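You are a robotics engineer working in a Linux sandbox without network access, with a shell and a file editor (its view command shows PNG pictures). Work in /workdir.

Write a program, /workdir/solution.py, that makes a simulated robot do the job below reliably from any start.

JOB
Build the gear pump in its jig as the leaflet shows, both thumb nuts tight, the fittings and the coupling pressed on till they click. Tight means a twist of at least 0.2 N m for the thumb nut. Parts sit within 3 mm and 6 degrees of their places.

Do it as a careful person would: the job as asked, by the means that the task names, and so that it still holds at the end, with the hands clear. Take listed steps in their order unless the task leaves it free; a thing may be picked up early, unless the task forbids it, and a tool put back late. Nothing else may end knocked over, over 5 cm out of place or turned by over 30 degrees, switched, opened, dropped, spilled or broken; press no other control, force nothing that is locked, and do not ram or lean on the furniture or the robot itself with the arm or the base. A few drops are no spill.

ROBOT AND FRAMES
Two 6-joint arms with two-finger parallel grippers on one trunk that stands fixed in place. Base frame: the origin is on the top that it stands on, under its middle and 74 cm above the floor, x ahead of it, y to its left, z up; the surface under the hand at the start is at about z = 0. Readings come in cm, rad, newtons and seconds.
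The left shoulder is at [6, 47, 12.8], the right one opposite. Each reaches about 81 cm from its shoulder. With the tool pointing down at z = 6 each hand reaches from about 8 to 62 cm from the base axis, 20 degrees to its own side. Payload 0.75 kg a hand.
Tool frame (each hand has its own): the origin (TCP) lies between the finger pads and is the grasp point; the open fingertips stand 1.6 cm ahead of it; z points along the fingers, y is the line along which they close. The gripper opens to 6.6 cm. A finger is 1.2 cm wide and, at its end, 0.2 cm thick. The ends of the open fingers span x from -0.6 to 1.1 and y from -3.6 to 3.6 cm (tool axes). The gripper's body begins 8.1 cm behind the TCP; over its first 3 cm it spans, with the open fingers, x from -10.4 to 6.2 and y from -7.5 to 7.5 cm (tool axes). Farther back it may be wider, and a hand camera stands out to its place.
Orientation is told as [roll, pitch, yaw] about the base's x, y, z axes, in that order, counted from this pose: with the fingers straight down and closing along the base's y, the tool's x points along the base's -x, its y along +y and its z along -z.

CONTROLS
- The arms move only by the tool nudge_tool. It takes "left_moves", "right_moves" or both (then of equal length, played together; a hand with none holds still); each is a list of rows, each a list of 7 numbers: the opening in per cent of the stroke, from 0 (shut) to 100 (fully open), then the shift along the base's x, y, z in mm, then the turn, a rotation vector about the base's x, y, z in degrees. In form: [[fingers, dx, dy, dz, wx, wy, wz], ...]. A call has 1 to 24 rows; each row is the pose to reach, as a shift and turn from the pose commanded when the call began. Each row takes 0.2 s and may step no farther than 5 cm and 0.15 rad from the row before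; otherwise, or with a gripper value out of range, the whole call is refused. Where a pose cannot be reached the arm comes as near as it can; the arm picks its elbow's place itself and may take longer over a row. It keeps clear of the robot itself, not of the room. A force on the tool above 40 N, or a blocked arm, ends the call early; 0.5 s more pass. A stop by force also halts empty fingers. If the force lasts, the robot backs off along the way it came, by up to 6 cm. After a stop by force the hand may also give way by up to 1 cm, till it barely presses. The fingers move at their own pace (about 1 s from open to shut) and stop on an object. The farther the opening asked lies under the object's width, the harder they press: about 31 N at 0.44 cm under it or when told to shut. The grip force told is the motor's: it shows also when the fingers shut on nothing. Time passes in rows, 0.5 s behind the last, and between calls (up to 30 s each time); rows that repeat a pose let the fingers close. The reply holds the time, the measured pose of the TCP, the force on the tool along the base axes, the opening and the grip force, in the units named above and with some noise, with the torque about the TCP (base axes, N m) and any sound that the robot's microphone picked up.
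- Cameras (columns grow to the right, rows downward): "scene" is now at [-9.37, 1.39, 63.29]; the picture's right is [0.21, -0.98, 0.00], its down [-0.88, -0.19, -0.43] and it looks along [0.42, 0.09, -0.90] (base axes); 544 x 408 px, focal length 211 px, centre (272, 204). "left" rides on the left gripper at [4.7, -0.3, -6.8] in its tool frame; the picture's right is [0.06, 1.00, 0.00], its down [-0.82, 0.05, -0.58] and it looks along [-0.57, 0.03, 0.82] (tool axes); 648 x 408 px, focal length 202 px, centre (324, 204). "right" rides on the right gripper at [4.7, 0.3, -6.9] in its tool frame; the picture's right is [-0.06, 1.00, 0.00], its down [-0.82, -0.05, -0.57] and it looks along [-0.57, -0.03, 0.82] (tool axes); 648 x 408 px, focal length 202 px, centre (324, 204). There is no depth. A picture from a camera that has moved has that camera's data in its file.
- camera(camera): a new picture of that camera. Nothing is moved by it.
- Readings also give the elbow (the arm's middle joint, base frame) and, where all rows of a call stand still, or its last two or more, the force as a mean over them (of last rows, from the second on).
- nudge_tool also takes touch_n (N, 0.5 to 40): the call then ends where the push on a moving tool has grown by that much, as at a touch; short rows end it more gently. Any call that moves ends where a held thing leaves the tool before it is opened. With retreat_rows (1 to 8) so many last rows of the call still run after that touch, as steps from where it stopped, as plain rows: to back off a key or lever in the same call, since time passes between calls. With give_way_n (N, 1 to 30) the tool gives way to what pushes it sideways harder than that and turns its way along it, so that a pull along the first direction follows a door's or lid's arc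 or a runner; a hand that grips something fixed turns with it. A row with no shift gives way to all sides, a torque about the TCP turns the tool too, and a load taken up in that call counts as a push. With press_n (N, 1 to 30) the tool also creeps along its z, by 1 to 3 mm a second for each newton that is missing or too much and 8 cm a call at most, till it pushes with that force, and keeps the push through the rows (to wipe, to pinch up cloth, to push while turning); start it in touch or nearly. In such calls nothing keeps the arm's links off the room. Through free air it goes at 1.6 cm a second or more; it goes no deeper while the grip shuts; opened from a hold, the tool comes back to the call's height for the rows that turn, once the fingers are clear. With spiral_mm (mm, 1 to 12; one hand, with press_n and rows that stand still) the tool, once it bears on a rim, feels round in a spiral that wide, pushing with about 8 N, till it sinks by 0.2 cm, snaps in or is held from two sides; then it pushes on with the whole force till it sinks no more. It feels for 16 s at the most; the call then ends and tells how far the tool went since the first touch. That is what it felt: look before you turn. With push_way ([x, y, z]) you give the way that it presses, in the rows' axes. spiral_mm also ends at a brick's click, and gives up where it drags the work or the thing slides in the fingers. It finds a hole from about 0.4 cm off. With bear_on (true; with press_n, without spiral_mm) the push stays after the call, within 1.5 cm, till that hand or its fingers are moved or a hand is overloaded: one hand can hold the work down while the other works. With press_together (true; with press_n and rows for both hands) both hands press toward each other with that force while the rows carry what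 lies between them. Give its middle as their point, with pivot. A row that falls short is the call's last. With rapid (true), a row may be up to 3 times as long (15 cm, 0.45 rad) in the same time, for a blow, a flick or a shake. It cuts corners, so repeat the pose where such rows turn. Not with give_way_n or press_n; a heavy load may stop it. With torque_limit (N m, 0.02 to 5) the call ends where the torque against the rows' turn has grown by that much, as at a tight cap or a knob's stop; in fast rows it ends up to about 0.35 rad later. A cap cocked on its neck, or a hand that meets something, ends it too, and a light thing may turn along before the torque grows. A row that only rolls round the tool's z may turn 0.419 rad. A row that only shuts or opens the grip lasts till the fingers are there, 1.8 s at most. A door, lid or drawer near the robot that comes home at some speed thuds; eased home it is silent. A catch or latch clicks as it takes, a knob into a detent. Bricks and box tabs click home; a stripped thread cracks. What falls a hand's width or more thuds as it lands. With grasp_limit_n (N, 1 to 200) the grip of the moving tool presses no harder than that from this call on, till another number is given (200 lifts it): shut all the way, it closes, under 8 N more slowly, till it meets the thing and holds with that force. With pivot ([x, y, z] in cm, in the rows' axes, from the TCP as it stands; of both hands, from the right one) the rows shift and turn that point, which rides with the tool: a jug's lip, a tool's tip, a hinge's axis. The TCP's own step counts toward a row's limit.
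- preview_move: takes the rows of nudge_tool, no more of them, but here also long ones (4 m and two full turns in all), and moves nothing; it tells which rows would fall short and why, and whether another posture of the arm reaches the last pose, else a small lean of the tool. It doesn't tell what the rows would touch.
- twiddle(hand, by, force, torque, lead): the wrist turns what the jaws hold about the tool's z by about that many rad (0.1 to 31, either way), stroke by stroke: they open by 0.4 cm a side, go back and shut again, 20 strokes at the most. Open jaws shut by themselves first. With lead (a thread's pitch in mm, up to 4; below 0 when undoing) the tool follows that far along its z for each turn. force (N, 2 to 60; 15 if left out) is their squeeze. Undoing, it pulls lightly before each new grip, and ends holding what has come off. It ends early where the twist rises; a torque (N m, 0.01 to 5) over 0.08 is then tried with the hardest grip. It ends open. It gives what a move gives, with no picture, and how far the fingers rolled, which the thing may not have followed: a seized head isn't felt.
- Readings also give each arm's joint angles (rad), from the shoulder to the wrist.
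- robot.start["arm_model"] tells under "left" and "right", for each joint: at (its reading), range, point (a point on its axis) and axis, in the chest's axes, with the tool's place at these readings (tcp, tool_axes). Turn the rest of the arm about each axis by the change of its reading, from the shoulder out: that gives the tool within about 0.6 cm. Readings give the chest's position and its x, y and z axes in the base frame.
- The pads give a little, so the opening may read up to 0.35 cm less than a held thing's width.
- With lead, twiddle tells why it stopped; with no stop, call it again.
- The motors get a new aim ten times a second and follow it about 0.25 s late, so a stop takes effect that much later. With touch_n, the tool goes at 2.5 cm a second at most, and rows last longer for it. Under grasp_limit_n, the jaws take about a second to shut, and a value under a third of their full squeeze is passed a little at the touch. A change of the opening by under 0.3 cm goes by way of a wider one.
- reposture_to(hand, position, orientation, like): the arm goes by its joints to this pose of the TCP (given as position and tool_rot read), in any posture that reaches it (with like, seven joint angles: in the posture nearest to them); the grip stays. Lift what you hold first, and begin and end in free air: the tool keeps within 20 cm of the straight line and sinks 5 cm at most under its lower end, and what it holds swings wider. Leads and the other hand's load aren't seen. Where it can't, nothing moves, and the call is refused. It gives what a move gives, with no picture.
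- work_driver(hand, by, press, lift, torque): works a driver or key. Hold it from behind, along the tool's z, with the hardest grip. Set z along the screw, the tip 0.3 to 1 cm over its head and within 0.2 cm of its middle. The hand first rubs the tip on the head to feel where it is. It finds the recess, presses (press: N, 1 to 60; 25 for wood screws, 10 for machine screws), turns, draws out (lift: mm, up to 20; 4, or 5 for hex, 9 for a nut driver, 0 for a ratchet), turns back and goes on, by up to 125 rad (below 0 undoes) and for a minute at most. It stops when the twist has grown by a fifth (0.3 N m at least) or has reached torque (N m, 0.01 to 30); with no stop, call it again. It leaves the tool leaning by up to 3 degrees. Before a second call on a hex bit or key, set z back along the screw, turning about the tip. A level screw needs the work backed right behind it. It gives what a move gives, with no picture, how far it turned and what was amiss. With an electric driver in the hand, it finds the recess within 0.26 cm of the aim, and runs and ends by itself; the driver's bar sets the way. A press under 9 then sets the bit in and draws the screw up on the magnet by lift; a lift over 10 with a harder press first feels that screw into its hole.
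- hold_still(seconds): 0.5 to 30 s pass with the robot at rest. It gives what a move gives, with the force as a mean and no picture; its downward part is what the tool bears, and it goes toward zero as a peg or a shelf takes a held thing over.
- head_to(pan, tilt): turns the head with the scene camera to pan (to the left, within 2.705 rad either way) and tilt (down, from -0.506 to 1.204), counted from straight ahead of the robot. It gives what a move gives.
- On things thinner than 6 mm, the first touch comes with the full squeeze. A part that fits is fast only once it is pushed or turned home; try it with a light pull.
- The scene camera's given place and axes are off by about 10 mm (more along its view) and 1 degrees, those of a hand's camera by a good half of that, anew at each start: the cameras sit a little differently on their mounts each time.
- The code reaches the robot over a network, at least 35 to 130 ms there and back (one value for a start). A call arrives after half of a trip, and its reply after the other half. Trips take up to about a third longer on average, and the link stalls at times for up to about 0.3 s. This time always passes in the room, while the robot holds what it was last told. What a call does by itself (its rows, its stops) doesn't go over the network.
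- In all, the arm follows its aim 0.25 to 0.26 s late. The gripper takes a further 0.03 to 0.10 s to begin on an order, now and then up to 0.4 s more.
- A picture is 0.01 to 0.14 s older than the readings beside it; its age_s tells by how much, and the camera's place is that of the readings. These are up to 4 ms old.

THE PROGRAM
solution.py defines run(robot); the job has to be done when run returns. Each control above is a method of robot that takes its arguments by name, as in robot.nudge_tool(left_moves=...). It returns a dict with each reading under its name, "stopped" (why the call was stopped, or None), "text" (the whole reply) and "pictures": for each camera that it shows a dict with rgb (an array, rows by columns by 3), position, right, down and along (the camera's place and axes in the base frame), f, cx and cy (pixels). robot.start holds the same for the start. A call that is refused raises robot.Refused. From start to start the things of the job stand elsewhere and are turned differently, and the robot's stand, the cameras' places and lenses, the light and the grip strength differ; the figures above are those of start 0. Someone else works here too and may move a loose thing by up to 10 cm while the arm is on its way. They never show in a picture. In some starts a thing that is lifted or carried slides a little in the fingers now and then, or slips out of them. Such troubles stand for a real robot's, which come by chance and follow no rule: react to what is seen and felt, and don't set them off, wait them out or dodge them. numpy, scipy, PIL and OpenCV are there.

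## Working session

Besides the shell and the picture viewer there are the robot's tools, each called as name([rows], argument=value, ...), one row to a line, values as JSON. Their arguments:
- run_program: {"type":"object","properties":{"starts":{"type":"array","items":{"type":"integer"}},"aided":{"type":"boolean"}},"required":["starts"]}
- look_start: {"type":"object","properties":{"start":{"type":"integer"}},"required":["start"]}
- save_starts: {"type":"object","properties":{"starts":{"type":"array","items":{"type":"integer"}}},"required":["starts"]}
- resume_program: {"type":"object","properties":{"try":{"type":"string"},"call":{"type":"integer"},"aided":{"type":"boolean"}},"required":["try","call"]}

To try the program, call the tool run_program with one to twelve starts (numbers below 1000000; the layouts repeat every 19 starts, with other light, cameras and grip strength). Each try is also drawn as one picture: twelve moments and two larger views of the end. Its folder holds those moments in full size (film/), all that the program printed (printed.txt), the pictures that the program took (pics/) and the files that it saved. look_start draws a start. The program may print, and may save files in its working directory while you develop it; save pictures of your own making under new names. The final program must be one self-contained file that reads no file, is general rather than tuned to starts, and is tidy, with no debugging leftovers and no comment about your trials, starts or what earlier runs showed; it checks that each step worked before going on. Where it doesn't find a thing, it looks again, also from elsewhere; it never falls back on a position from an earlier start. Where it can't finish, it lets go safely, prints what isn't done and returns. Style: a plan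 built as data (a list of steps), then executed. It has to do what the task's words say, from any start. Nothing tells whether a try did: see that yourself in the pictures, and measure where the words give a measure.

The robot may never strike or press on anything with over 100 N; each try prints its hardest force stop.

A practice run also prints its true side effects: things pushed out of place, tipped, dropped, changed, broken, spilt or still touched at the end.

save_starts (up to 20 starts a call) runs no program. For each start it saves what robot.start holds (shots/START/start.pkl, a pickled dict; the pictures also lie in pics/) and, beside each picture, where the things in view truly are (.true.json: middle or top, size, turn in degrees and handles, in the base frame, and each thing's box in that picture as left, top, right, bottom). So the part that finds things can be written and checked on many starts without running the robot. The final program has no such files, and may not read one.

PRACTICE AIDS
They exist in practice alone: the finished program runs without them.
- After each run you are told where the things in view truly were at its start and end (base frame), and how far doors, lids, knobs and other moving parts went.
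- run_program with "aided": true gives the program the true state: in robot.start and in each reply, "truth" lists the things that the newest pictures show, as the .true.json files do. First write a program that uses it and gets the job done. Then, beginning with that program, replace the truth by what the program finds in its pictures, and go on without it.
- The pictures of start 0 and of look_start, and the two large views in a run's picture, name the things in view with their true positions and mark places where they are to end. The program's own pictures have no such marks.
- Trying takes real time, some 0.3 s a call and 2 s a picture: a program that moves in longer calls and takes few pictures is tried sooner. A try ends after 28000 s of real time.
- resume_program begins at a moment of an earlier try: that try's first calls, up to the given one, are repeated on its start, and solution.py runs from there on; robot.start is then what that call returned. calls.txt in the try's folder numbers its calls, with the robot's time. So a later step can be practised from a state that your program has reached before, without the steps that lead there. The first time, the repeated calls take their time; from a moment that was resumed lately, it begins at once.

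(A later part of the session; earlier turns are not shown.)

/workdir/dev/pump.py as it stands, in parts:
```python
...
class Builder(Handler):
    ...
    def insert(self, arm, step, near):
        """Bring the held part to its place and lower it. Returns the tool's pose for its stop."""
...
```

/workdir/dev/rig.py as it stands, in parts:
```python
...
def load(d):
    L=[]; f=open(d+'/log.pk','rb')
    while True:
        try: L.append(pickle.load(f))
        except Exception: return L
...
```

```bash
cd /workdir; cat runs/024_start3/dbg.txt | cut -c1-170 | sed -n '/== c.* 0 idler axle/,$p' | head -330
```

```text
== c54 0 idler axle cpu 22
  hold idler axle [24.5 13.8 0.0] -> [26.4 -2.4 1.8] left 0.0 lean 0 yaws 120 105
  #18 c57 fit idler axle [0.4 2.6 -0.3 0.0 -0.0 -0.0] sup 0.70 n78 merit 1.35 sd [0.2 0.2 1.5 0.2 0.2 4.0]
  hold idler axle [24.5 14.0 -0.0] -> [26.4 -2.4 1.8] left 0.0 lean 0 yaws 120 105
  c59 line [-0.1 0.4 -0.2 -0.3 -0.0 0.1] z 5.06 F [1.5 -1.9 4.5] w 2.79
  #19 c60 fit idler axle [-0.2 -0.0 -0.5 0.0 -0.0 -0.0] sup 0.75 n78 merit 1.15 sd [0.2 0.3 0.8 0.2 0.2 4.0]
  c61 line [-1.9 -0.7 -0.9 0.3 0.2 -0.2] z 3.23 F [0.9 0.1 4.7] w 2.79
  c63 settle [-1.8 -0.7 -5.0 -0.5 0.8 -0.3]
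  c65 lower [-1.0 -0.2 -0.6 0.6 0.0 -0.2] z 2.56 F [-2.1 4.3 2.3] w 2.79
  c66 shut -> 0.84 33.2N
  c67 line [-0.1 0.1 1.6 -0.1 -0.0 -0.1] z 5.17 F [0.2 -0.2 -7.3] w 0.84
  c69 line [0.4 0.3 -0.2 0.1 0.3 0.1] z 6.78 F [8.2 -20.0 1.3] w 0.84
  #20 c70 fit idler axle [0.2 -0.2 0.2 0.4 -0.1 -0.0] sup 0.66 n44 merit 0.60 sd [0.3 0.5 0.8 0.6 0.4 4.2]
  #21 c70 fit jig [-0.3 0.6 0.2 -0.0 0.2 -0.0] sup 0.99 n192
  c71 lower [-0.8 0.1 0.4 0.1 -0.2 0.0] z 3.56 F [7.8 -19.2 0.2] w 0.84
  #22 c72 fit idler axle [0.1 -0.2 0.1 -0.3 -0.1 -0.1] sup 0.76 n43 merit 0.52 sd [0.2 0.4 0.8 0.5 0.3 4.2]
  #23 c72 fit jig [-0.4 0.6 0.3 -0.0 0.3 -0.0] sup 0.99 n186
  c72 settle [0.4 -0.3 -17.4 0.1 0.3 -0.0]
  c75 lower [0.0 -0.3 0.8 0.4 -0.7 -0.1] z 2.66 F [-6.0 13.1 1.1] w 0.84
  c77 lower [0.5 -0.7 0.2 0.3 -0.9 0.1] z 1.70 F [4.2 -14.9 11.0] w 0.84
  c79 line [1.2 -0.1 3.0 -0.4 0.2 -0.1] z 7.66 F [-1.1 1.0 -6.8] w 1.84
  #24 c80 fit jig [-0.3 1.0 0.3 -0.1 0.4 0.0] sup 1.00 n224
  #25 c80 fit idler axle [0.5 0.5 0.1 -0.1 -0.1 -0.0] sup 0.78 n55 merit 1.04 sd [0.5 0.7 1.1 0.9 0.7 1.2]
  TRUTH idler axle [0.0 -1.5] z [1.8, 5.6] yaw -50.0 tilt 0
== c80 1 dowel cpu 25
  hold dowel [12.2 27.2 0.5] -> [27.9 3.0 1.8] left 0.2 lean 0 yaws 105 135
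  #26 c82 fit dowel [0.8 4.3 0.2 -0.0 0.0 -0.0] sup 0.69 n38 merit 1.50 sd [0.3 0.3 1.5 0.3 0.3 4.0]
  hold dowel [12.3 27.7 0.5] -> [27.9 3.0 1.8] left 0.2 lean 0 yaws 105 135
  c84 line [0.0 0.1 0.4 -0.2 0.1 0.2] z 5.46 F [-0.4 -0.7 5.6] w 2.66
  #27 c85 fit dowel [-0.1 -0.1 -0.5 -0.0 0.0 0.0] sup 0.81 n36 merit 1.45 sd [0.2 0.4 0.9 0.3 0.3 4.0]
  c86 line [-1.8 -0.1 0.8 -0.1 0.2 -0.1] z 3.85 F [0.9 -1.1 6.4] w 2.66
  c88 settle [-0.5 0.0 -4.9 -0.5 0.7 -0.0]
  c90 lower [0.8 0.6 -0.2 0.5 -0.6 0.1] z 3.05 F [-0.3 -0.5 5.1] w 2.66
  c91 shut -> 0.68 33.0N
  c92 line [-0.1 0.3 -0.6 0.0 -0.2 0.1] z 5.45 F [1.0 -0.7 -8.7] w 0.68
  c94 line [-0.3 -0.0 0.3 -0.3 -0.2 0.0] z 6.76 F [7.6 -15.5 0.4] w 0.68
  #28 c95 fit dowel [0.8 -0.5 -0.2 -0.2 -0.8 0.1] sup 0.93 n27 merit 0.96 sd [0.4 0.3 0.9 0.5 0.6 4.2]
  #29 c95 fit jig [-0.3 0.6 0.5 -0.2 0.3 0.1] sup 1.00 n182
  c96 lower [-0.9 -0.3 -2.4 0.7 -1.0 0.0] z 3.28 F [-1.5 3.6 1.9] w 0.68
  #30 c97 fit dowel [0.2 -0.1 -0.0 -0.3 -0.3 -0.1] sup 0.90 n29 merit 1.08 sd [0.4 0.3 1.0 0.5 0.6 4.2]
  #31 c97 fit jig [-0.6 0.5 0.3 -0.2 0.3 0.1] sup 0.99 n166
  c100 settle [0.6 -0.4 -14.0 -0.5 1.3 -0.0]
  c103 lower [0.4 -0.6 0.3 0.7 -1.3 -0.1] z 2.59 F [1.8 -2.9 3.4] w 0.68
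  c107 lower [0.6 -0.7 0.9 1.2 -1.2 -0.1] z 1.75 F [-5.8 13.4 1.3] w 0.68
  c109 line [0.7 -1.2 2.7 -0.2 -0.1 -0.3] z 7.51 F [-0.4 1.3 -6.3] w 1.56
  #32 c110 fit jig [-0.4 0.5 0.5 0.0 0.6 0.0] sup 1.00 n203
  #33 c110 fit dowel [0.1 0.9 -0.4 -0.4 0.0 -0.0] sup 0.86 n36 merit 1.20 sd [0.6 0.6 1.2 0.9 1.0 1.2]
  TRUTH dowel [1.6 3.9] z [1.8, 5.4] yaw -37.0 tilt 0
== c110 2 dowel cpu 28
  hold dowel [10.8 31.2 0.5] -> [28.0 -4.8 1.8] left 2.3 lean 7 yaws 105 -135
  #34 c112 fit dowel [0.4 1.8 0.2 -0.0 0.0 0.0] sup 0.82 n38 merit 1.43 sd [0.3 0.3 1.5 0.3 0.3 4.0]
  hold dowel [10.8 31.4 0.5] -> [28.0 -4.8 1.8] left 2.3 lean 7 yaws 105 -135
  c114 line [-0.8 0.6 -0.3 0.1 0.0 -0.0] z 5.39 F [0.1 -0.9 5.5] w 2.58
  #35 c115 fit dowel [0.2 0.2 -0.8 -0.0 0.0 -0.0] sup 0.77 n36 merit 1.45 sd [0.2 0.3 0.9 0.3 0.3 4.0]
  c116 line [0.6 -0.3 0.2 0.1 -0.0 0.1] z 3.76 F [0.0 -0.6 5.9] w 2.58
  c116 settle [-0.6 0.3 -7.2 -0.1 0.0 -0.1]
  c117 lower [-0.8 -0.2 -0.0 0.2 -0.0 -0.3] z 3.04 F [1.2 -0.3 5.4] w 2.58
  c118 shut -> 0.65 33.1N
  c119 line [0.3 2.1 -1.7 -0.1 0.1 -0.1] z 5.25 F [-0.5 -1.3 -8.7] w 0.65
  c121 line [0.5 -0.4 0.8 -0.2 0.1 -0.3] z 6.75 F [9.9 -19.8 1.5] w 0.65
  #36 c122 fit dowel [0.4 0.4 -0.0 0.3 -0.4 -0.0] sup 1.00 n22 merit 1.11 sd [0.3 0.3 1.0 0.5 0.5 4.2]
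  #37 c122 fit jig [-0.4 0.2 0.6 0.0 0.4 0.0] sup 1.00 n181
  c123 lower [-0.5 -0.7 0.5 -0.1 -0.6 -0.2] z 3.60 F [4.5 -8.1 -1.7] w 0.65
  #38 c124 fit dowel [0.1 0.2 0.1 0.2 -0.2 -0.0] sup 0.95 n21 merit 1.01 sd [0.3 0.3 1.0 0.5 0.5 4.2]
  #39 c124 fit jig [-0.5 0.3 0.6 0.0 0.3 0.0] sup 1.00 n173
  c127 settle [0.9 -0.5 -16.8 -0.3 0.8 -0.6]
  c130 lower [-0.0 -1.6 -1.8 0.2 -0.8 -0.0] z 2.43 F [2.3 -4.6 4.9] w 0.65
  c131 lower [-0.7 -0.5 0.7 0.7 -0.5 0.2] z 1.77 F [-5.6 12.1 1.6] w 0.65
  c133 line [0.0 -0.3 1.8 -0.0 0.0 -0.2] z 7.52 F [-0.7 2.5 -6.7] w 1.57
  #40 c134 fit jig [-0.5 0.1 0.5 0.2 0.5 -0.0] sup 1.00 n200
  #41 c134 fit dowel [0.8 0.1 0.1 -0.1 0.4 0.0] sup 0.82 n38 merit 1.40 sd [0.6 0.6 1.2 1.0 0.9 1.2]
  TRUTH dowel [1.6 -4.0] z [1.8, 5.4] yaw 54.0 tilt 0
== c134 3 drive gear cpu 30
  hold drive gear [34.5 5.0 0.0] -> [26.3 0.7 1.9] left 0.0 lean 0 yaws 120 120
  #42 c136 fit drive gear [1.2 2.1 -0.6 0.1 0.1 4.5] sup 1.00 n177 merit 1.33 sd [0.1 0.1 1.2 0.2 0.2 0.2]
  #43 c136 fit drive gear [1.2 2.1 -0.6 0.1 0.1 -5.5] sup 1.00 n177 merit 1.33 sd [0.1 0.1 1.2 0.2 0.2 0.2]
  #44 c136 fit drive gear [1.2 2.1 -0.6 0.1 0.1 -15.5] sup 1.00 n177 merit 1.33 sd [0.1 0.1 1.2 0.2 0.2 0.2]
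  hold drive gear [34.6 5.2 -0.1] -> [26.3 0.7 1.9] left 0.0 lean 0 yaws 125 120
  c138 line [-1.5 -0.5 0.8 0.1 -0.1 -0.0] z 7.52 F [2.2 -2.0 5.0] w 2.77
  #45 c139 fit drive gear [0.2 -0.4 0.3 0.0 -0.1 -0.1] sup 0.94 n160 merit 1.16 sd [0.2 0.2 0.8 0.2 0.2 0.2]
  c140 line [-0.4 0.1 -1.3 0.1 0.2 0.1] z 5.15 F [1.4 -3.0 3.7] w 2.77
  c140 settle [0.4 -0.1 -5.7 -0.1 -0.2 -0.1]
  c141 lower [-0.4 0.7 -2.9 -0.4 0.3 0.0] z 4.28 F [-0.1 -1.4 3.6] w 2.77
  c142 shut -> 0.9 33.0N
  c143 line [0.6 1.3 0.0 0.1 0.0 0.0] z 6.76 F [-0.8 -0.4 -7.7] w 0.9
  c145 line [1.3 1.2 -0.2 -0.1 -0.0 0.2] z 8.47 F [0.7 -3.1 3.3] w 0.9
  #46 c146 fit drive gear [0.2 -0.7 -0.2 -0.2 0.1 0.1] sup 0.86 n96 merit 0.77 sd [0.2 0.2 0.7 0.4 0.3 0.3]
  #47 c146 fit jig [-0.5 0.3 0.8 0.2 0.7 0.1] sup 1.00 n183
  c147 lower [-0.9 0.4 -2.9 -0.1 0.2 -0.1] z 3.29 F [-3.7 6.5 -0.8] w 0.9
  #48 c148 fit drive gear [-0.0 -0.0 -0.1 0.0 0.1 -0.0] sup 0.86 n96 merit 0.68 sd [0.2 0.2 0.6 0.4 0.3 0.3]
  #49 c148 fit jig [-0.6 0.3 0.8 0.2 0.8 0.1] sup 1.00 n185
  c151 settle [0.6 -0.6 -11.3 0.0 -0.2 -0.0]
  c155 lower [0.3 -0.6 0.5 0.0 0.1 0.2] z 2.69 F [-4.2 9.8 -0.2] w 0.9
  c158 lower [1.0 -1.0 -0.1 0.3 0.3 0.2] z 1.83 F [-5.3 10.7 4.5] w 0.9
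  c160 line [0.7 -1.2 -1.0 0.1 -0.1 0.4] z 9.67 F [0.8 -0.4 -5.9] w 1.79
  #50 c161 fit jig [-0.4 0.5 0.9 0.2 0.8 0.1] sup 1.00 n242
  #51 c161 fit drive gear [0.1 0.5 -0.4 -0.4 -1.0 -0.4] sup 0.75 n161 merit 0.90 sd [0.2 0.3 1.0 0.4 0.3 0.3]
  TRUTH drive gear [0.1 1.5] z [1.9, 8.1] yaw -150.0 tilt 0
== c161 4 idler gear cpu 34
  hold idler gear [38.2 -2.0 0.0] -> [26.4 -2.4 3.0] right 2.2 lean 0 yaws 15 -89
  #52 c164 fit idler gear [2.8 -0.1 -1.4 -0.0 -0.0 0.1] sup 0.97 n142 merit 1.14 sd [0.1 0.1 0.8 0.3 0.3 0.2]
  #53 c164 fit idler gear [2.8 -0.1 -1.4 -0.0 -0.0 -9.9] sup 0.97 n142 merit 1.14 sd [0.1 0.1 0.8 0.3 0.3 0.2]
  #54 c164 fit idler gear [2.8 -0.1 -1.4 -0.0 -0.0 10.0] sup 0.97 n142 merit 1.13 sd [0.1 0.1 0.8 0.3 0.3 0.2]
  hold idler gear [38.5 -2.0 -0.1] -> [26.4 -2.4 3.0] right 2.3 lean 0 yaws 15 -89
  c166 line [-0.0 1.5 0.3 0.5 0.1 -0.2] z 2.59 F [1.6 2.0 3.1] w 5.21
  #55 c167 fit idler gear [-0.3 -0.3 0.6 0.0 -0.0 -0.0] sup 0.82 n142 merit 1.03 sd [0.3 0.1 0.5 0.3 0.3 0.1]
  c168 line [0.6 0.1 -0.5 -0.1 0.2 0.1] z 1.27 F [2.3 3.2 3.0] w 5.21
  c168 settle [-0.6 -0.1 -6.5 0.1 -0.2 -0.1]
  c170 lower [-0.8 -1.8 -3.1 -0.5 0.0 0.1] z 0.31 F [4.6 5.2 3.7] w 5.21
  c171 shut -> 3.25 33.4N
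  c172 line [0.7 0.5 4.3 -0.1 -0.0 0.1] z 3.19 F [5.7 8.5 -3.9] w 3.25
  c174 line [-0.2 0.2 -0.7 -0.2 0.0 -0.0] z 7.08 F [-0.3 -1.0 1.9] w 3.25
  #56 c175 fit idler gear [0.1 0.4 0.2 0.5 0.2 -0.1] sup 0.73 n142 merit 0.97 sd [0.1 0.3 0.4 0.5 0.5 0.2]
  #57 c175 fit jig [-0.0 -1.3 -0.5 0.1 0.6 -0.0] sup 0.99 n198
  #58 c175 fit drive gear [-0.1 0.0 0.0 -0.0 -0.1 0.0] sup 0.95 n21
  c176 lower [1.1 0.3 -1.5 -0.9 -0.4 0.0] z 5.80 F [-2.1 -6.9 0.6] w 3.25
  c179 settle [0.7 -0.0 -27.1 1.3 0.0 0.1]
  c181 lower [-0.4 -0.8 -3.8 -0.7 -0.4 -0.0] z 4.47 F [2.4 5.4 2.9] w 3.25
  #59 c182 fit idler gear [-0.0 0.0 -0.0 0.1 0.0 0.0] sup 0.61 n142 merit 0.92 sd [0.1 0.3 0.4 0.5 0.4 0.2]
  #60 c182 fit jig [-0.1 -1.2 -0.4 0.0 0.6 -0.0] sup 0.99 n180
  #61 c182 fit drive gear [0.5 0.3 0.2 -0.0 -0.5 0.3] sup 0.81 n112
  c185 settle [-0.4 -0.6 -14.3 0.2 0.6 -0.0]
  c188 lower [1.4 0.8 -0.8 -0.2 -0.6 0.0] z 3.83 F [1.1 0.8 3.4] w 3.25
  c193 lower [1.0 1.2 1.5 -0.9 -0.4 0.0] z 2.95 F [-4.6 -10.6 1.6] w 3.25
  c195 line [0.6 -0.2 -0.3 0.1 -0.2 -0.0] z 6.36 F [0.1 1.1 -6.0] w 4.19
  #62 c196 fit jig [-0.0 -1.4 -0.3 -0.0 0.8 -0.0] sup 0.99 n224
  #63 c196 fit idler gear [-0.4 -0.6 -0.6 0.3 0.1 -0.0] sup 0.73 n118 merit 0.97 sd [0.2 0.4 0.7 0.8 0.8 0.3]
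  TRUTH idler gear [0.1 -1.5] z [3.0, 4.4] yaw 105.0 tilt 0
== c196 5 housing cpu 37
  hold housing [34.0 17.5 0.0] -> [26.3 -0.9 3.0] left 1.8 lean 0 yaws -114 90
  #64 c199 fit housing [0.8 5.5 1.5 0.3 -0.2 -0.8] sup 0.75 n249 merit 1.33 sd [0.1 0.1 0.4 0.2 0.2 0.1]
  #65 c199 fit housing [0.8 5.5 1.2 0.3 -0.2 -0.8] sup 0.84 n246 merit 1.46 sd [0.1 0.1 0.3 0.2 0.2 0.1]
  hold housing [34.1 18.1 0.1] -> [26.3 -0.9 3.0] left 1.8 lean 0 yaws 65 90
  c202 line [-0.7 1.0 1.7 -0.1 -0.1 -0.1] z 3.09 F [2.1 -1.5 4.6] w 6.62
  #66 c203 fit housing [0.1 0.7 -0.9 -0.2 0.0 -0.1] sup 0.77 n294 merit 1.46 sd [0.1 0.1 0.2 0.2 0.2 0.1]
  c204 line [0.8 -0.1 -0.1 -0.0 0.1 -0.1] z 1.47 F [2.1 -3.2 4.2] w 6.62
  c204 settle [-0.8 0.1 -6.9 0.0 -0.1 0.1]
  c205 lower [-0.3 0.3 -1.5 0.2 0.5 0.3] z 0.63 F [-0.1 0.6 3.5] w 6.62
  c206 shut -> 5.38 32.4N
  c207 line [-0.8 0.8 -1.8 0.4 0.2 0.0] z 2.94 F [-0.3 0.0 -8.7] w 5.38
  c209 line [1.4 -0.8 2.9 -0.0 -0.1 0.1] z 10.18 F [1.7 -3.1 2.6] w 5.38
  #67 c210 fit housing [0.1 -0.5 0.5 0.1 -0.1 0.1] sup 0.69 n293 merit 1.33 sd [0.1 0.1 0.1 0.1 0.3 0.1]
  #68 c210 fit jig [0.0 0.0 0.0 0.0 0.0 0.0] sup 0.00 n0
  c212 lower [-0.0 0.1 0.2 0.1 0.4 -0.1] z 8.52 F [2.0 -5.3 1.9] w 5.38
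  c212 settle [0.0 -0.1 -55.2 -0.1 -0.4 0.1]
  c217 lower [0.2 -0.2 0.6 -0.7 0.3 -0.0] z 5.96 F [2.2 -3.7 3.6] w 5.38
  #69 c218 fit housing [0.1 -0.0 -0.2 -0.2 0.0 -0.1] sup 0.72 n293 merit 1.29 sd [0.1 0.1 0.1 0.1 0.3 0.1]
  #70 c218 fit jig [-0.6 -0.0 0.2 -0.0 0.0 -0.0] sup 1.00 n45
  c221 settle [0.1 -0.4 -26.2 0.9 -0.7 0.1]
  c223 lower [0.2 0.2 -0.2 -0.5 0.8 -0.2] z 4.95 F [-0.8 2.9 1.0] w 5.38
  c230 lower [0.9 -0.8 2.3 0.6 1.3 -0.0] z 3.10 F [-7.7 16.9 0.3] w 5.38
  c232 line [-0.4 0.1 1.2 0.1 0.1 -0.2] z 6.80 F [0.8 -1.1 -6.3] w 6.17
  #71 c233 fit jig [-0.5 0.6 -0.0 0.0 -0.0 0.1] sup 1.00 n132
  #72 c233 fit housing [-0.1 0.6 -1.1 -0.6 -1.1 0.1] sup 0.78 n263 merit 1.42 sd [0.1 0.1 0.2 0.2 0.6 0.1]
  TRUTH gear housing [0.1 -0.1] z [3.0, 4.5] yaw -90.0 tilt 0
== c233 6 cover cpu 39
  hold cover [28.5 34.0 0.0] -> [26.3 -0.9 4.5] left 2.3 lean 0 yaws -6 90
  #73 c235 fit cover [-1.7 4.8 0.5 0.1 -0.2 -1.1] sup 0.88 n243 merit 1.50 sd [0.1 0.1 0.3 0.2 0.2 0.1]
  #74 c235 fit cover [-1.4 4.8 0.8 0.0 -0.1 -1.1] sup 0.66 n241 merit 0.86 sd [0.2 0.1 0.5 0.3 0.2 0.1]
  hold cover [28.3 34.5 0.1] -> [26.3 -0.9 4.5] left 2.5 lean 0 yaws -7 90
  c237 line [1.7 -0.2 1.1 0.0 -0.3 -0.2] z 2.67 F [0.7 -2.1 5.3] w 6.59
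  #75 c238 fit cover [0.7 0.2 0.5 0.1 0.1 0.0] sup 0.78 n276 merit 1.50 sd [0.1 0.1 0.1 0.2 0.1 0.1]
  c239 line [0.3 -1.5 -1.1 -0.4 -0.3 0.2] z 1.29 F [2.5 -0.1 5.3] w 6.59
  c240 settle [-0.0 0.1 -4.5 -0.0 0.3 -0.2]
  c241 lower [-1.8 0.4 -0.8 0.5 0.5 -0.0] z 0.62 F [-3.4 2.6 1.9] w 6.59
  c242 shut -> 5.39 32.7N
  c243 line [0.8 -0.6 0.4 0.1 0.3 -0.1] z 3.15 F [0.2 0.5 -10.0] w 5.39
  c245 line [-0.3 -0.3 1.5 -0.1 0.1 -0.3] z 9.96 F [6.4 -18.6 0.2] w 5.39
  #76 c246 fit cover [0.1 -0.4 -0.7 0.3 0.1 -0.1] sup 0.71 n274 merit 1.29 sd [0.1 0.1 0.1 0.1 0.4 0.1]
  #77 c246 fit jig [0.0 0.0 0.0 0.0 0.0 0.0] sup 0.00 n0
  c247 lower [0.7 0.8 -0.0 0.4 -0.1 0.1] z 8.50 F [8.3 -20.0 0.2] w 5.39
  c248 settle [-0.2 -0.6 -40.2 -0.4 0.1 -0.1]
  c253 lower [0.1 0.5 -1.1 0.4 -0.2 0.1] z 5.99 F [0.7 -4.0 2.7] w 5.39
  #78 c254 fit cover [-0.0 -0.0 0.0 0.1 -0.0 0.0] sup 0.73 n274 merit 1.37 sd [0.0 0.1 0.1 0.1 0.3 0.1]
  #79 c254 fit jig [-0.5 -0.0 0.2 0.0 0.0 0.0] sup 1.00 n44
  c257 settle [-0.1 -0.1 -10.4 -0.4 0.3 -0.1]
  c260 lower [-0.0 -0.2 0.0 0.3 -0.5 0.1] z 5.17 F [-3.1 9.6 -2.0] w 5.39
  c265 lower [0.2 -0.1 1.3 0.0 -0.6 0.1] z 4.50 F [-0.8 4.3 3.0] w 5.39
  c267 line [-0.2 -0.4 2.3 -0.5 -0.2 -0.1] z 7.95 F [0.5 0.8 -6.8] w 6.17
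  #80 c268 fit jig [-0.3 0.4 0.3 0.1 -0.0 0.0] sup 1.00 n115
  #81 c268 fit cover [-0.0 1.6 0.6 -0.4 -0.2 -0.0] sup 0.80 n250 merit 1.50 sd [0.1 0.1 0.2 0.2 0.6 0.1]
  TRUTH pump cover [0.0 0.0] z [4.5, 5.7] yaw -90.0 tilt 0
== c268 7 washer cpu 42
  hold washer [13.1 3.3 1.2] -> [26.3 4.5 5.7] left 3.8 lean 0 yaws 94 120
  #82 c270 fit washer [0.5 0.0 -2.3 0.0 -0.0 -4.3] sup 0.75 n22 merit 1.07 sd [0.2 0.2 1.3 0.3 0.3 3.7]
  hold washer [13.2 3.3 1.0] -> [26.3 4.5 5.7] left 4.2 lean 0 yaws 150 120
  c272 line [0.4 -1.9 -0.5 0.0 0.2 0.2] z 2.51 F [-0.4 -3.6 4.9] w 3.78
  #83 c273 fit washer [0.5 -0.2 1.3 -0.0 -0.0 -0.2] sup 0.76 n52 merit 0.92 sd [0.3 0.2 0.7 0.3 0.3 3.6]
  c274 line [0.5 -0.3 0.1 -0.0 -0.1 -0.0] z 1.91 F [0.5 -2.2 4.5] w 3.78
  c274 settle [-0.5 0.3 -7.1 0.0 0.1 0.0]
  c275 lower [-0.7 1.0 -0.3 0.1 -0.0 -0.2] z 1.17 F [-0.4 1.1 2.7] w 3.78
  c276 shut -> 1.87 32.7N
  c277 line [-2.2 0.7 0.3 0.1 -0.0 0.0] z 3.53 F [0.0 1.6 -6.6] w 1.87
  c279 line [-0.9 -0.7 -2.1 -0.0 0.0 0.1] z 7.59 F [1.1 -2.7 5.1] w 1.84
  #84 c280 fit washer [-0.0 0.2 0.4 0.1 0.0 -0.1] sup 0.81 n51 merit 0.93 sd [0.2 0.3 0.7 0.9 0.7 3.7]
  #85 c280 fit jig [-0.2 0.7 0.0 0.1 -0.1 0.1] sup 0.94 n367
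  c281 lower [-1.0 -0.3 -0.4 -0.0 0.1 0.2] z 7.17 F [1.4 -2.6 4.8] w 1.84
  #86 c282 fit washer [-0.0 -0.0 0.0 0.1 0.1 -0.0] sup 0.81 n52 merit 0.87 sd [0.2 0.3 0.6 0.9 0.7 3.8]
  #87 c282 fit jig [-0.5 0.7 -0.0 0.2 -0.0 0.1] sup 0.94 n356
  c285 settle [-1.2 -0.9 -14.0 -0.5 0.4 -0.1]
  c289 lower [0.1 -0.2 0.4 -0.0 -0.8 -0.3] z 6.30 F [1.1 -0.8 4.0] w 1.84
  c291 lower [0.1 -0.1 6.3 0.1 -0.8 -0.0] z 6.20 F [-3.2 6.3 4.3] w 1.84
  c293 line [-2.7 0.9 -2.7 0.6 0.5 0.0] z 8.27 F [0.7 1.0 -6.8] w 2.77
  #88 c294 fit jig [-0.2 0.6 -0.0 0.3 -0.3 0.1] sup 0.96 n387
  #89 c294 fit washer [-0.2 1.7 -1.0 0.4 0.2 0.0] sup 0.95 n53 merit 1.11 sd [0.3 0.3 0.9 1.0 1.1 1.2]
  TRUTH small washer [0.0 5.4] z [5.7, 6.0] yaw -144.0 tilt 0
== c294 8 washer cpu 45
  hold washer [10.9 -1.3 1.2] -> [26.4 -6.3 5.7] right 3.9 lean 0 yaws -146 -120
  #90 c297 fit washer [1.2 -0.7 -2.8 -0.0 0.0 -5.5] sup 0.87 n22 merit 1.06 sd [0.2 0.1 1.3 0.3 0.3 3.6]
  hold washer [11.0 -1.4 0.9] -> [26.4 -6.3 5.7] right 4.3 lean 0 yaws 149 -120
  c299 line [-0.5 -1.4 -0.8 -0.3 0.3 -0.3] z 2.44 F [0.1 2.4 4.2] w 3.85
  #91 c300 fit washer [0.2 -0.7 1.1 0.0 0.0 -0.4] sup 0.75 n52 merit 0.89 sd [0.3 0.2 0.7 0.3 0.3 3.4]
  c301 line [0.3 0.3 -0.1 -0.3 -0.1 -0.1] z 1.82 F [0.3 1.1 3.3] w 3.85
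  c301 settle [-0.3 -0.3 -6.9 0.3 0.1 0.1]
  c302 lower [0.3 1.4 0.4 -0.2 -0.1 0.1] z 1.17 F [-0.5 1.7 4.0] w 3.85
  c303 shut -> 1.9 33.5N
  c304 line [-1.4 0.0 -0.0 0.1 -0.1 0.1] z 3.58 F [-0.1 1.6 -6.5] w 1.9
  c306 line [0.1 0.5 -1.9 -0.3 0.0 0.4] z 7.77 F [-3.2 -6.2 -0.5] w 1.9
  #92 c307 fit washer [0.4 0.6 -0.1 -0.2 -0.1 0.2] sup 0.74 n53 merit 0.70 sd [0.2 0.3 0.6 0.9 0.7 3.6]
  #93 c307 fit jig [-0.5 -1.0 -0.3 -0.2 -0.1 0.1] sup 0.91 n367
  c309 lower [-0.1 0.5 -0.6 -0.4 -0.0 -0.0] z 7.13 F [1.5 3.7 4.4] w 1.9
  #94 c310 fit washer [0.1 0.2 -0.4 0.0 -0.1 0.0] sup 0.77 n54 merit 0.56 sd [0.2 0.3 0.6 0.9 0.7 3.6]
  #95 c310 fit jig [-0.3 -1.0 -0.6 -0.2 0.0 0.0] sup 0.81 n355
  c312 settle [-0.0 0.1 -13.6 0.6 0.3 0.0]
  c316 lower [0.5 0.5 0.1 -0.3 -0.5 -0.0] z 6.22 F [3.0 3.3 5.2] w 1.9
  c319 lower [0.7 0.6 3.6 -0.0 -0.6 -0.0] z 5.87 F [3.9 9.4 12.2] w 1.9
  c321 line [-0.8 -1.2 -1.5 -0.3 0.1 0.1] z 8.06 F [0.0 0.2 -6.3] w 2.79
  #96 c322 fit jig [-0.4 -1.1 -0.5 -0.2 0.0 0.1] sup 0.81 n394
  #97 c322 fit washer [-1.4 -1.1 -0.5 -0.4 0.1 -0.0] sup 0.82 n53 merit 0.98 sd [0.3 0.3 0.9 1.0 1.0 1.2]
  TRUTH small washer [0.0 5.4] z [5.7, 6.0] yaw -144.0 tilt 0
  TRUTH small washer [-0.1 -5.4] z [5.7, 6.0] yaw -24.0 tilt 0
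== c322 9 bush cpu 48
  hold bush [16.5 -10.5 0.0] -> [26.3 0.7 4.7] right 3.0 lean 0 yaws -105 -120
  #98 c324 fit bush [-2.5 -1.9 -2.3 -0.0 0.0 -3.7] sup 1.00 n67 merit 1.56 sd [0.1 0.1 1.2 0.3 0.3 3.6]
  hold bush [16.2 -10.7 -0.2] -> [26.3 0.7 4.7] right 3.0 lean 0 yaws -109 -120
  c326 line [0.5 -1.3 -1.6 -0.3 0.1 0.1] z 2.92 F [0.0 1.6 4.9] w 3.97
  #99 c327 fit bush [-0.0 0.0 1.4 0.1 -0.0 -1.6] sup 0.81 n104 merit 1.31 sd [0.2 0.3 0.6 0.3 0.3 3.4]
  c328 line [0.5 -1.2 0.6 -0.3 0.1 -0.2] z 2.17 F [0.3 -0.9 3.5] w 3.97
  c329 settle [0.5 0.2 -5.7 0.2 0.1 0.3]
  c330 lower [-1.2 -0.9 -0.3 -0.8 0.0 0.2] z 1.38 F [-2.1 -4.6 2.3] w 3.97
  c331 shut -> 2.06 32.5N
  c332 line [0.9 1.1 3.4 0.3 -0.2 -0.3] z 4.21 F [0.8 0.6 -7.1] w 2.06
  c334 line [-0.9 0.8 2.5 -0.1 -0.2 -0.2] z 11.00 F [8.3 17.4 2.1] w 2.06
  #100 c335 fit bush [0.1 0.0 -0.0 -1.0 0.7 0.0] sup 0.86 n97 merit 1.09 sd [0.2 0.2 0.5 0.4 0.4 3.6]
  #101 c335 fit jig [-0.2 -1.0 -1.2 0.3 -0.3 0.2] sup 0.94 n514
  c340 lower [-0.2 -0.1 -0.1 -1.3 0.1 -0.2] z 8.38 F [3.9 7.1 -3.3] w 2.06
  c342 settle [-0.1 0.2 -37.0 0.0 0.5 0.1]
  c345 lower [-0.0 -0.6 -2.2 -0.2 -0.4 -0.0] z 5.87 F [3.3 9.1 3.3] w 2.06
  #102 c346 fit bush [-0.1 -0.1 0.0 -0.3 0.0 0.1] sup 0.70 n97 merit 1.07 sd [0.2 0.2 0.5 0.4 0.4 3.6]
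  #103 c346 fit jig [0.5 -1.2 -1.1 0.4 -0.9 0.5] sup 0.68 n428
  c346 settle [0.1 0.3 -12.8 0.6 -0.2 0.1]
  c350 lower [0.1 0.1 -0.5 -0.4 0.0 -0.1] z 5.10 F [0.4 3.8 4.7] w 2.06
  c355 lower [0.8 1.4 1.0 0.1 -0.1 0.1] z 4.55 F [1.7 6.0 13.5] w 2.06
  c357 line [-0.6 -1.0 -1.8 -0.4 0.2 0.3] z 8.39 F [0.2 -0.7 -6.1] w 2.96
  #104 c358 fit jig [0.5 -1.1 -1.0 0.5 -0.7 0.4] sup 0.71 n450
  #105 c358 fit bush [-0.6 -0.5 0.9 0.4 -0.2 0.0] sup 0.81 n57 merit 1.16 sd [0.4 0.5 0.8 0.9 0.9 1.2]
  TRUTH flanged bush [0.0 1.5] z [4.7, 6.7] yaw -120.0 tilt 0
== c358 10 thumb nut cpu 50
  hold thumb nut [38.0 -15.8 0.0] -> [16.0 -6.0 0.0] right 0.0 lean 0 yaws -135 -105
  #106 c360 fit thumb nut [4.6 -1.3 -0.2 0.0 -0.1 -0.0] sup 0.88 n87 merit 1.53 sd [0.2 0.1 0.8 0.3 0.3 4.0]
  hold thumb nut [38.5 -15.9 -0.0] -> [16.0 -6.0 0.0] right 0.0 lean 0 yaws -135 -105
  c362 line [-1.2 0.5 1.5 0.0 -0.0 0.1] z 3.38 F [1.1 2.3 4.3] w 4.5
  #107 c363 fit thumb nut [-0.4 -0.3 1.0 0.1 0.0 0.0] sup 0.76 n110 merit 1.15 sd [0.2 0.2 0.5 0.3 0.3 4.0]
  c364 line [0.5 -1.0 -1.3 -0.2 -0.2 0.1] z 2.00 F [1.2 2.4 3.4] w 4.5
  c365 settle [0.1 0.7 -4.5 0.1 -0.0 -0.0]
  c366 lower [-1.1 -0.7 0.6 -0.2 0.5 -0.2] z 1.93 F [-2.3 -1.2 4.0] w 4.5
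  c367 shut -> 2.65 32.8N
  c368 line [0.3 0.1 -0.5 -0.1 0.0 0.1] z 3.92 F [-0.6 0.9 -7.3] w 2.65
  #108 c370 fit thumb nut [-0.0 0.0 0.4 -0.8 0.3 -0.0] sup 0.82 n114 merit 1.20 sd [0.2 0.3 0.4 0.4 0.4 4.2]
  c371 line [3.0 -1.1 0.1 0.0 -0.1 0.1] z 2.36 F [0.4 2.3 3.5] w 2.65
  c372 settle [-1.6 1.0 -9.4 -0.0 0.1 -0.2]
  c377 lower [-1.0 0.8 6.4 -0.3 -0.6 -0.2] z 0.04 F [-1.2 -4.5 7.4] w 2.65
  c379 line [0.8 -0.4 -2.0 -0.1 -0.2 0.2] z 3.80 F [-0.4 0.8 -6.1] w 3.5
  hold thumb nut [16.0 -6.0 0.0] -> [26.3 4.5 6.7] left 0.1 lean 0 yaws 106 120
  #109 c382 fit thumb nut [-1.1 2.7 0.3 -0.0 -0.0 0.0] sup 0.81 n106 merit 1.49 sd [0.1 0.2 0.8 0.3 0.3 4.0]
  hold thumb nut [15.9 -5.7 0.0] -> [26.3 4.5 6.7] left 0.1 lean 0 yaws 106 120
  c384 line [0.5 0.4 2.1 -0.0 0.0 0.1] z 3.49 F [3.2 -19.4 -1.1] w 4.48
  #110 c385 fit thumb nut [-0.2 -0.1 0.4 0.0 0.0 -0.0] sup 0.91 n110 merit 1.43 sd [0.1 0.3 0.5 0.3 0.3 4.0]
  c386 line [-1.2 1.9 -1.3 0.2 0.2 -0.3] z 1.99 F [-0.1 2.3 2.5] w 4.48
  c388 settle [-0.0 0.2 -3.1 0.2 0.3 -0.1]
  c390 lower [0.4 -2.4 -0.2 -0.6 -0.4 0.1] z 1.85 F [0.1 -1.3 4.2] w 4.48
  c391 shut -> 2.62 33.0N
  c392 line [0.0 0.7 -1.5 0.2 -0.0 0.0] z 3.53 F [0.2 -0.3 -6.2] w 2.62
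  c394 line [0.7 -1.1 3.2 -0.2 -0.2 0.3] z 9.32 F [1.9 -1.9 3.3] w 2.62
  #111 c395 fit thumb nut [-0.1 0.2 -0.1 0.4 0.3 0.0] sup 0.82 n115 merit 1.30 sd [0.2 0.2 0.4 0.4 0.4 4.2]
  #112 c395 fit jig [-0.6 0.5 0.3 0.5 -0.3 0.1] sup 0.88 n408
  c398 lower [0.3 0.6 -3.3 0.2 0.3 -0.1] z 6.94 F [-1.0 2.0 0.9] w 2.62
  #113 c399 fit thumb nut [0.0 -0.0 -0.0 0.1 0.1 0.0] sup 0.83 n115 merit 1.23 sd [0.2 0.2 0.4 0.4 0.4 4.2]
  #114 c399 fit jig [-0.5 0.6 0.6 0.5 -0.4 0.1] sup 0.89 n355
  c400 settle [-0.2 -0.5 -1.0 -0.3 -0.4 0.1]
  c404 lower [0.6 0.3 4.2 0.1 -0.0 -0.0] z 6.78 F [-2.1 6.4 3.1] w 2.62
  c410 settle [-0.3 0.2 -0.0 -0.9 0.1 -0.0]
  c411 shut -> 2.55 32.9N
  c417 settle [0.4 -0.6 -2.5 0.2 0.4 -0.4]
  c418 shut -> 2.6 32.9N
  c423 settle [-0.7 0.2 4.7 -0.5 -0.4 -0.3]
  c424 shut -> 2.58 33.0N
  c430 settle [0.1 0.5 -2.5 0.3 0.7 -0.3]
  c431 shut -> 2.58 33.5N
  c438 settle [0.2 -0.5 2.4 -0.8 -0.5 0.1]
  c439 shut -> 2.58 33.0N
  c446 settle [-0.7 1.0 -2.4 0.5 1.0 -0.1]
  c447 shut -> 2.58 32.7N
  c448 ! {'stopped': 'stopped in row 23 (left hand): the torque grew by the amount asked; the commanded pose is now the measured one'}
TROUBLE the thumb nut does not get tight
== c454 trouble cpu 56
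== c457 end cpu 56
rss 614
```

View /workdir/start0/pics/000_scene.png

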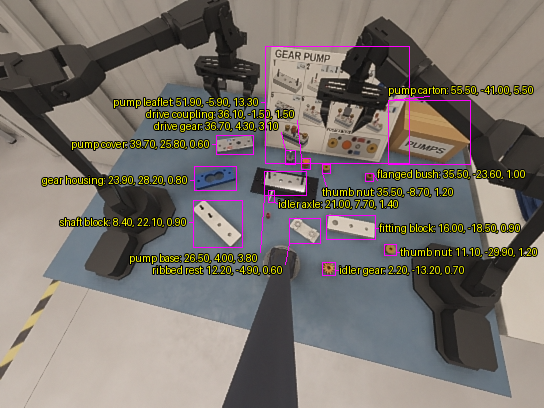

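```bash
cd /workdir; cat > tmp/tq.py <<'E'
import sys; sys.path.insert(0,'/workdir/dev')
import rig,numpy as np
run,lo,hi,side=sys.argv[1],int(sys.argv[2]),int(sys.argv[3]),sys.argv[4]
first=int(sys.argv[5]) if len(sys.argv)>5 else 0
L=rig.load('/workdir/runs/'+run)
for i in range(lo-first,min(hi+1-first,len(L))):
    n,kw,r,_=L[i]
    if n=='camera': print(i+first,'cam'); continue
    rows=kw.get(side+'_moves',[[0]*7])
    print(i+first,n[:5],len(rows),'g%.0f'%rows[-1][0],'rz %.1f'%rows[-1][6],'t',r['t'],'q6',r[side+'_joint angles'][6],'z',r[side+'_position'][2],'F',r[side+'_wrist_force'],'T',r[side+'_ft_torque'],'w',r[side+'_gripper_width'],'STOP' if r['stopped'] else '',r.get('heard') or '')
E
python tmp/tq.py 024_start3 403 455 left; cat runs/024_start3/printed.txt | tail -30; ls runs/024_start3
```

```text
403 nudge 2 g0 rz -0.0 t 605.8 q6 0.117 z 9.28 F [-0.4, 0.2, 16.1] T [0.48, 0.15, 0.01] w 2.62  
404 nudge 2 g0 rz -0.1 t 606.9 q6 0.119 z 9.29 F [-2.1, 6.4, 3.1] T [-0.44, 0.07, -0.03] w 2.62  
405 nudge 22 g0 rz -166.8 t 612.3 q6 -2.801 z 9.23 F [-0.6, -1.9, -3.9] T [-0.35, 0.04, 0.07] w 2.62  
406 nudge 2 g57 rz 0.0 t 613.5 q6 -2.805 z 9.36 F [4.2, -10.7, -2.3] T [0.26, 0.19, -0.03] w 3.76  
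407 nudge 24 g57 rz -175.9 t 619.0 q6 0.394 z 9.31 F [-1.3, 4.2, 0.9] T [-0.05, -0.09, -0.06] w 3.76  
408 nudge 18 g57 rz 137.3 t 623.2 q6 2.796 z 9.27 F [-5.0, 9.9, -1.2] T [-0.28, -0.13, -0.05] w 3.76  
409 nudge 2 g57 rz -0.1 t 624.3 q6 2.801 z 9.27 F [-3.4, 7.2, -0.8] T [-0.33, -0.06, -0.01] w 3.76  
410 nudge 2 g57 rz -0.4 t 625.3 q6 2.801 z 9.26 F [-2.7, 5.7, -0.3] T [-0.23, -0.2, -0.06] w 3.76  
411 nudge 2 g0 rz 0.0 t 626.9 q6 2.801 z 9.25 F [2.3, -2.2, 4.4] T [0.21, 0.07, 0.0] w 2.55  
412 nudge 24 g0 rz 176.4 t 632.4 q6 -0.403 z 9.16 F [-0.7, 1.8, 5.5] T [0.3, -0.08, 0.05] w 2.54  
413 nudge 18 g0 rz -137.4 t 636.6 q6 -2.796 z 9.13 F [-1.1, 3.6, 1.7] T [-0.21, -0.07, 0.04] w 2.54  
414 nudge 2 g57 rz 0.0 t 638.2 q6 -2.801 z 9.14 F [-2.2, 3.4, -2.4] T [-0.31, -0.09, -0.02] w 3.73  
415 nudge 24 g57 rz 175.7 t 643.9 q6 0.258 z 9.25 F [6.5, -14.0, 0.2] T [0.3, 0.13, 0.02] w 3.73  
416 nudge 19 g57 rz 144.4 t 648.3 q6 2.793 z 9.38 F [3.9, -7.5, -1.7] T [-0.04, 0.03, 0.03] w 3.73  
417 nudge 2 g57 rz 0.1 t 649.4 q6 2.801 z 9.42 F [2.4, -5.8, -2.6] T [0.17, -0.02, -0.05] w 3.73  
418 nudge 2 g0 rz 0.0 t 650.7 q6 2.801 z 9.45 F [1.1, -2.8, -1.3] T [0.09, -0.03, 0.04] w 2.6  
419 nudge 24 g0 rz 175.3 t 657.4 q6 -0.394 z 9.42 F [2.7, -3.4, 0.1] T [0.05, 0.27, 0.08] w 2.55  
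420 nudge 18 g0 rz -136.9 t 661.6 q6 -2.796 z 9.41 F [-2.3, 5.9, -2.7] T [-0.44, -0.03, -0.01] w 2.53  
421 nudge 2 g57 rz 0.0 t 662.8 q6 -2.803 z 9.51 F [-2.3, 4.1, -4.3] T [-0.3, -0.11, 0.02] w 3.74  
422 nudge 24 g57 rz 175.9 t 668.3 q6 0.258 z 8.9 F [-5.2, 10.3, -1.4] T [-0.06, -0.1, -0.06] w 3.74  
423 nudge 19 g57 rz 145.0 t 672.8 q6 2.793 z 8.59 F [-5.2, 10.2, -2.2] T [-0.18, -0.07, -0.03] w 3.74  
424 nudge 2 g0 rz 0.0 t 674.0 q6 2.8 z 8.57 F [-3.8, 6.5, 0.4] T [-0.22, -0.09, -0.09] w 2.58  
425 nudge 24 g0 rz 176.0 t 680.5 q6 -0.403 z 8.48 F [0.0, -2.2, 9.0] T [0.3, 0.06, 0.04] w 2.58  
426 nudge 18 g0 rz -137.3 t 684.9 q6 -2.801 z 8.44 F [1.7, -4.3, 9.0] T [0.18, 0.25, 0.09] w 2.58  
427 nudge 2 g57 rz 0.0 t 686.1 q6 -2.806 z 8.31 F [2.2, -4.3, 3.4] T [0.27, 0.22, 0.08] w 3.77  
428 nudge 24 g57 rz 175.3 t 691.6 q6 0.265 z 9.07 F [3.3, -6.2, -3.0] T [-0.22, -0.03, -0.01] w 3.77  
429 nudge 19 g57 rz 144.5 t 696.1 q6 2.798 z 9.16 F [1.2, -0.9, -3.7] T [-0.02, 0.1, 0.02] w 3.77  
430 nudge 2 g57 rz 0.2 t 697.1 q6 2.81 z 9.22 F [3.2, -6.0, -1.8] T [0.28, 0.21, 0.01] w 3.77  
431 nudge 2 g0 rz 0.0 t 698.4 q6 2.81 z 9.24 F [-0.2, 2.8, -1.7] T [-0.19, -0.08, -0.04] w 2.58  
432 nudge 24 g0 rz 174.9 t 705.1 q6 -0.393 z 9.24 F [2.1, -1.5, -0.1] T [0.31, 0.52, 0.02] w 2.56  
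433 nudge 18 g0 rz -136.9 t 709.4 q6 -2.801 z 9.33 F [0.3, -2.2, -0.7] T [0.26, 0.12, 0.06] w 2.55  
434 nudge 2 g57 rz 0.0 t 710.6 q6 -2.813 z 9.35 F [-0.6, -1.3, -4.0] T [0.13, -0.01, 0.02] w 3.73  
435 nudge 24 g57 rz -174.8 t 716.1 q6 0.398 z 8.86 F [-3.9, 7.5, -0.8] T [-0.16, -0.08, -0.03] w 3.73  
436 nudge 18 g57 rz 137.6 t 720.3 q6 2.805 z 8.68 F [-2.9, 6.9, -0.6] T [-0.16, -0.19, -0.07] w 3.73  
437 nudge 2 g57 rz 0.0 t 721.4 q6 2.808 z 8.67 F [-2.8, 5.7, -1.0] T [-0.24, -0.22, 0.01] w 3.73  
438 nudge 2 g57 rz -0.7 t 722.4 q6 2.801 z 8.62 F [-4.3, 6.3, -0.7] T [-0.28, -0.12, 0.02] w 3.73  
439 nudge 2 g0 rz 0.0 t 723.8 q6 2.803 z 8.62 F [-3.6, 8.0, -0.5] T [-0.32, 0.08, -0.04] w 2.58  
440 nudge 24 g0 rz 176.3 t 729.3 q6 -0.394 z 8.52 F [-1.3, 0.4, 5.8] T [0.08, 0.1, 0.07] w 2.55  
441 nudge 18 g0 rz -137.5 t 733.6 q6 -2.796 z 8.47 F [2.0, -4.9, 5.6] T [0.12, 0.28, 0.09] w 2.55  
442 nudge 2 g57 rz 0.0 t 735.6 q6 -2.8 z 8.48 F [-0.5, 3.3, -1.1] T [-0.24, -0.11, 0.02] w 3.76  
443 nudge 24 g57 rz -176.4 t 741.1 q6 0.389 z 8.91 F [6.6, -14.5, 0.5] T [0.19, -0.01, -0.05] w 3.76  
444 nudge 18 g57 rz 136.8 t 745.3 q6 2.791 z 8.96 F [5.7, -12.7, 0.9] T [0.26, 0.17, -0.03] w 3.76  
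445 nudge 2 g57 rz 0.4 t 746.3 q6 2.805 z 8.99 F [5.9, -10.4, -1.4] T [0.25, 0.22, 0.03] w 3.76  
446 nudge 2 g57 rz -0.6 t 747.4 q6 2.801 z 9.02 F [5.5, -10.8, -1.0] T [0.17, 0.2, 0.06] w 3.76  
447 nudge 2 g0 rz 0.0 t 748.6 q6 2.796 z 9.03 F [4.6, -11.9, 0.3] T [0.4, 0.25, 0.04] w 2.58  
448 nudge 24 g0 rz 175.6 t 754.4 q6 -0.117 z 8.93 F [-2.4, 4.3, 0.3] T [-0.28, -0.03, -0.23] w 2.59 STOP 
449 nudge 2 g0 rz -0.6 t 755.4 q6 -0.113 z 8.92 F [-0.6, 2.0, -0.1] T [0.1, -0.03, -0.07] w 2.59  
450 nudge 2 g0 rz -0.6 t 756.4 q6 -0.113 z 8.92 F [0.5, -4.4, 4.1] T [0.42, 0.07, 0.01] w 2.59  
451 nudge 2 g0 rz -0.6 t 757.5 q6 -0.119 z 8.92 F [-3.5, 5.9, 0.5] T [-0.36, -0.22, 0.19] w 2.59  
452 nudge 2 g0 rz -0.6 t 758.5 q6 -0.127 z 8.93 F [-3.3, 6.0, 0.8] T [-0.44, -0.14, 0.16] w 2.59  
453 nudge 2 g0 rz -0.6 t 759.5 q6 -0.133 z 8.93 F [-5.2, 8.8, 0.3] T [-0.37, -0.14, 0.12] w 2.59  
454 nudge 2 g0 rz -0.6 t 760.6 q6 -0.141 z 8.92 F [-1.4, 1.9, -0.5] T [-0.26, -0.13, 0.29] w 2.59  
455 cam
TROUBLE 10 the thumb nut does not get tight 454
calls.txt
ck
dbg.txt
film
film.png
fits
log.pk
pics
printed.txt
solution.py
```

```bash
cd /workdir; for r in 020 021 022; do echo $r; cat runs/${r}_start16/dbg.txt | grep -n -E "screwed|torque|==" | cut -c1-200; done; head -3 runs/021_start16/calls.txt;  head -3 runs/022_start16/calls.txt
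```

```text
020
021
26:  c430 ! {'stopped': 'stopped in row 4 (right hand): the torque grew by the amount asked; the commanded pose is now the measured one', 'stopped in row 4 (right hand)': 'the torque grew by the amoun
27:430 fwd foot [0.7 -0.0 -16.5] roll [0.8] F [-1.6, -1.7, -1.0] [-0.23, -0.09, -0.5] 2.42 stopped in row 4 (right hand): the torque grew by the amount asked; the commanded pose is now the measured on
28:== c431 end cpu 3
022
3:== c433 inlet fitting cpu 1
25:== c456 in cpu 3
38:== c467 outlet fitting cpu 4
60:== c491 in cpu 6
73:== c502 coupling cpu 6
94:== c530 in cpu 9
108:== c541 thumb nut cpu 9
129:== c569 in cpu 11
148:  c617 ! {'stopped': 'stopped in row 19 (right hand): the torque grew by the amount asked; the commanded pose is now the measured one', 'stopped in row 19 (right hand)': 'the torque grew by the am
156:== c620 end cpu 13
1 2.2 s nudge_tool
2 5.9 s nudge_tool
3 7.0 s head_to
1 2.2 s nudge_tool
2 5.9 s nudge_tool
3 7.0 s head_to
```

```bash
cd /workdir; cat runs/024_start2/dbg.txt | cut -c1-170 | sed -n '/== c.* 0 idler axle/,$p' | grep -E "lower|settle|hold|==|TRUTH|TROUBLE"; cat tmp/jl.py
```

```text
== c54 0 idler axle cpu 22
  hold idler axle [27.5 30.2 0.0] -> [36.8 -7.5 1.8] left 2.4 lean 22 yaws 15 120
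  hold idler axle [27.5 30.4 -0.1] -> [36.8 -7.5 1.8] left 2.4 lean 22 yaws 15 120
  c61 settle [0.6 -0.3 -7.2 -0.1 -0.1 -0.2]
  c62 lower [-0.4 0.2 -0.6 0.3 0.6 -0.2] z 2.59 F [1.3 0.0 4.4] w 2.82
  c68 lower [-0.1 0.5 -2.5 0.3 0.3 0.2] z 3.22 F [3.6 -5.7 3.7] w 0.86
  c69 settle [0.0 -0.0 -14.2 -0.3 -0.3 -0.2]
  c73 lower [-0.2 0.1 -3.4 -0.0 -0.1 -0.3] z 2.18 F [-4.1 9.5 0.2] w 0.86
  c77 lower [0.8 -1.3 2.1 -0.1 -0.5 -0.6] z 1.83 F [-3.6 6.4 3.8] w 0.86
  TRUTH idler axle [0.0 -1.6] z [1.8, 5.6] yaw 97.0 tilt 0
== c80 1 dowel cpu 25
  hold dowel [24.8 16.2 0.5] -> [38.4 -2.1 1.8] left 2.0 lean 15 yaws 120 135
  hold dowel [24.6 16.7 0.5] -> [38.4 -2.1 1.8] left 2.1 lean 15 yaws 135 135
  c86 settle [0.2 -0.1 -7.4 -0.3 -0.1 0.2]
  c87 lower [-0.0 0.3 0.7 0.3 -0.0 -0.2] z 3.06 F [0.0 -1.7 5.7] w 2.56
  c92 lower [-0.2 0.3 -5.1 0.1 -0.4 -0.1] z 3.01 F [2.5 -3.3 4.9] w 0.67
  c93 settle [0.2 -0.3 -11.6 -0.1 0.4 0.1]
  c94 lower [-0.5 0.8 0.4 -0.0 -0.5 -0.2] z 2.60 F [4.8 -5.7 5.0] w 0.67
  c100 lower [-0.4 0.6 1.2 0.6 -0.2 -0.6] z 1.78 F [-9.3 16.5 2.3] w 0.67
  TRUTH dowel [1.6 3.9] z [1.8, 5.4] yaw -78.0 tilt 0
== c103 2 dowel cpu 28
  hold dowel [23.8 20.2 0.5] -> [38.4 -9.9 1.8] left 6.2 lean 30 yaws -105 105
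  hold dowel [23.4 20.7 0.5] -> [38.4 -9.9 1.8] left 6.3 lean 30 yaws -105 105
  c110 settle [0.4 -0.7 -7.6 -0.0 0.3 0.2]
  c111 lower [-0.4 -1.0 0.8 0.0 -0.3 -0.2] z 3.07 F [0.4 -2.4 4.5] w 2.55
  c119 lower [-1.3 -1.1 -0.2 0.5 0.5 -0.6] z 3.41 F [0.9 -1.9 4.1] w 0.67
  c123 settle [0.5 -0.3 -11.2 -1.0 -0.7 0.1]
  c126 lower [0.8 -2.8 -1.1 0.1 0.3 -0.4] z 2.38 F [-0.2 -0.8 3.7] w 0.67
  c131 lower [1.4 -4.6 1.0 -0.6 0.1 -0.2] z 1.69 F [6.5 -7.5 11.1] w 0.67
TROUBLE the dowel does not sit right
== c134 trouble cpu 31
== c137 end cpu 31
import sys; sys.path.insert(0,'/workdir/dev')
from harness import *
run,ck,lo,hi,side=sys.argv[1],int(sys.argv[2]),int(sys.argv[3]),int(sys.argv[4]),sys.argv[5]
b,_=restore(f'/workdir/runs/{run}/ck/{ck}.pk'); a=b.arms[side=='right']
L=rig.load('/workdir/runs/'+run); first=int(sys.argv[6]) if len(sys.argv)>6 else 0
last=None
for n in range(lo,hi+1):
    name,kw,r,_=L[n-first]
    if name=='camera': print(n,'camera'); continue
    a.take(r); p=origin(a.tool@pose(PINCH))
    print(n,name[:7],f(kw.get(side+'_moves',[[0]*7])[-1][1:]),'dq',f(1e3*(a.joints-last)) if last is not None else '','P',np.round(p,2),'F',r[side+'_wrist_force'],r['stopped'] or '')
    last=a.joints
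```

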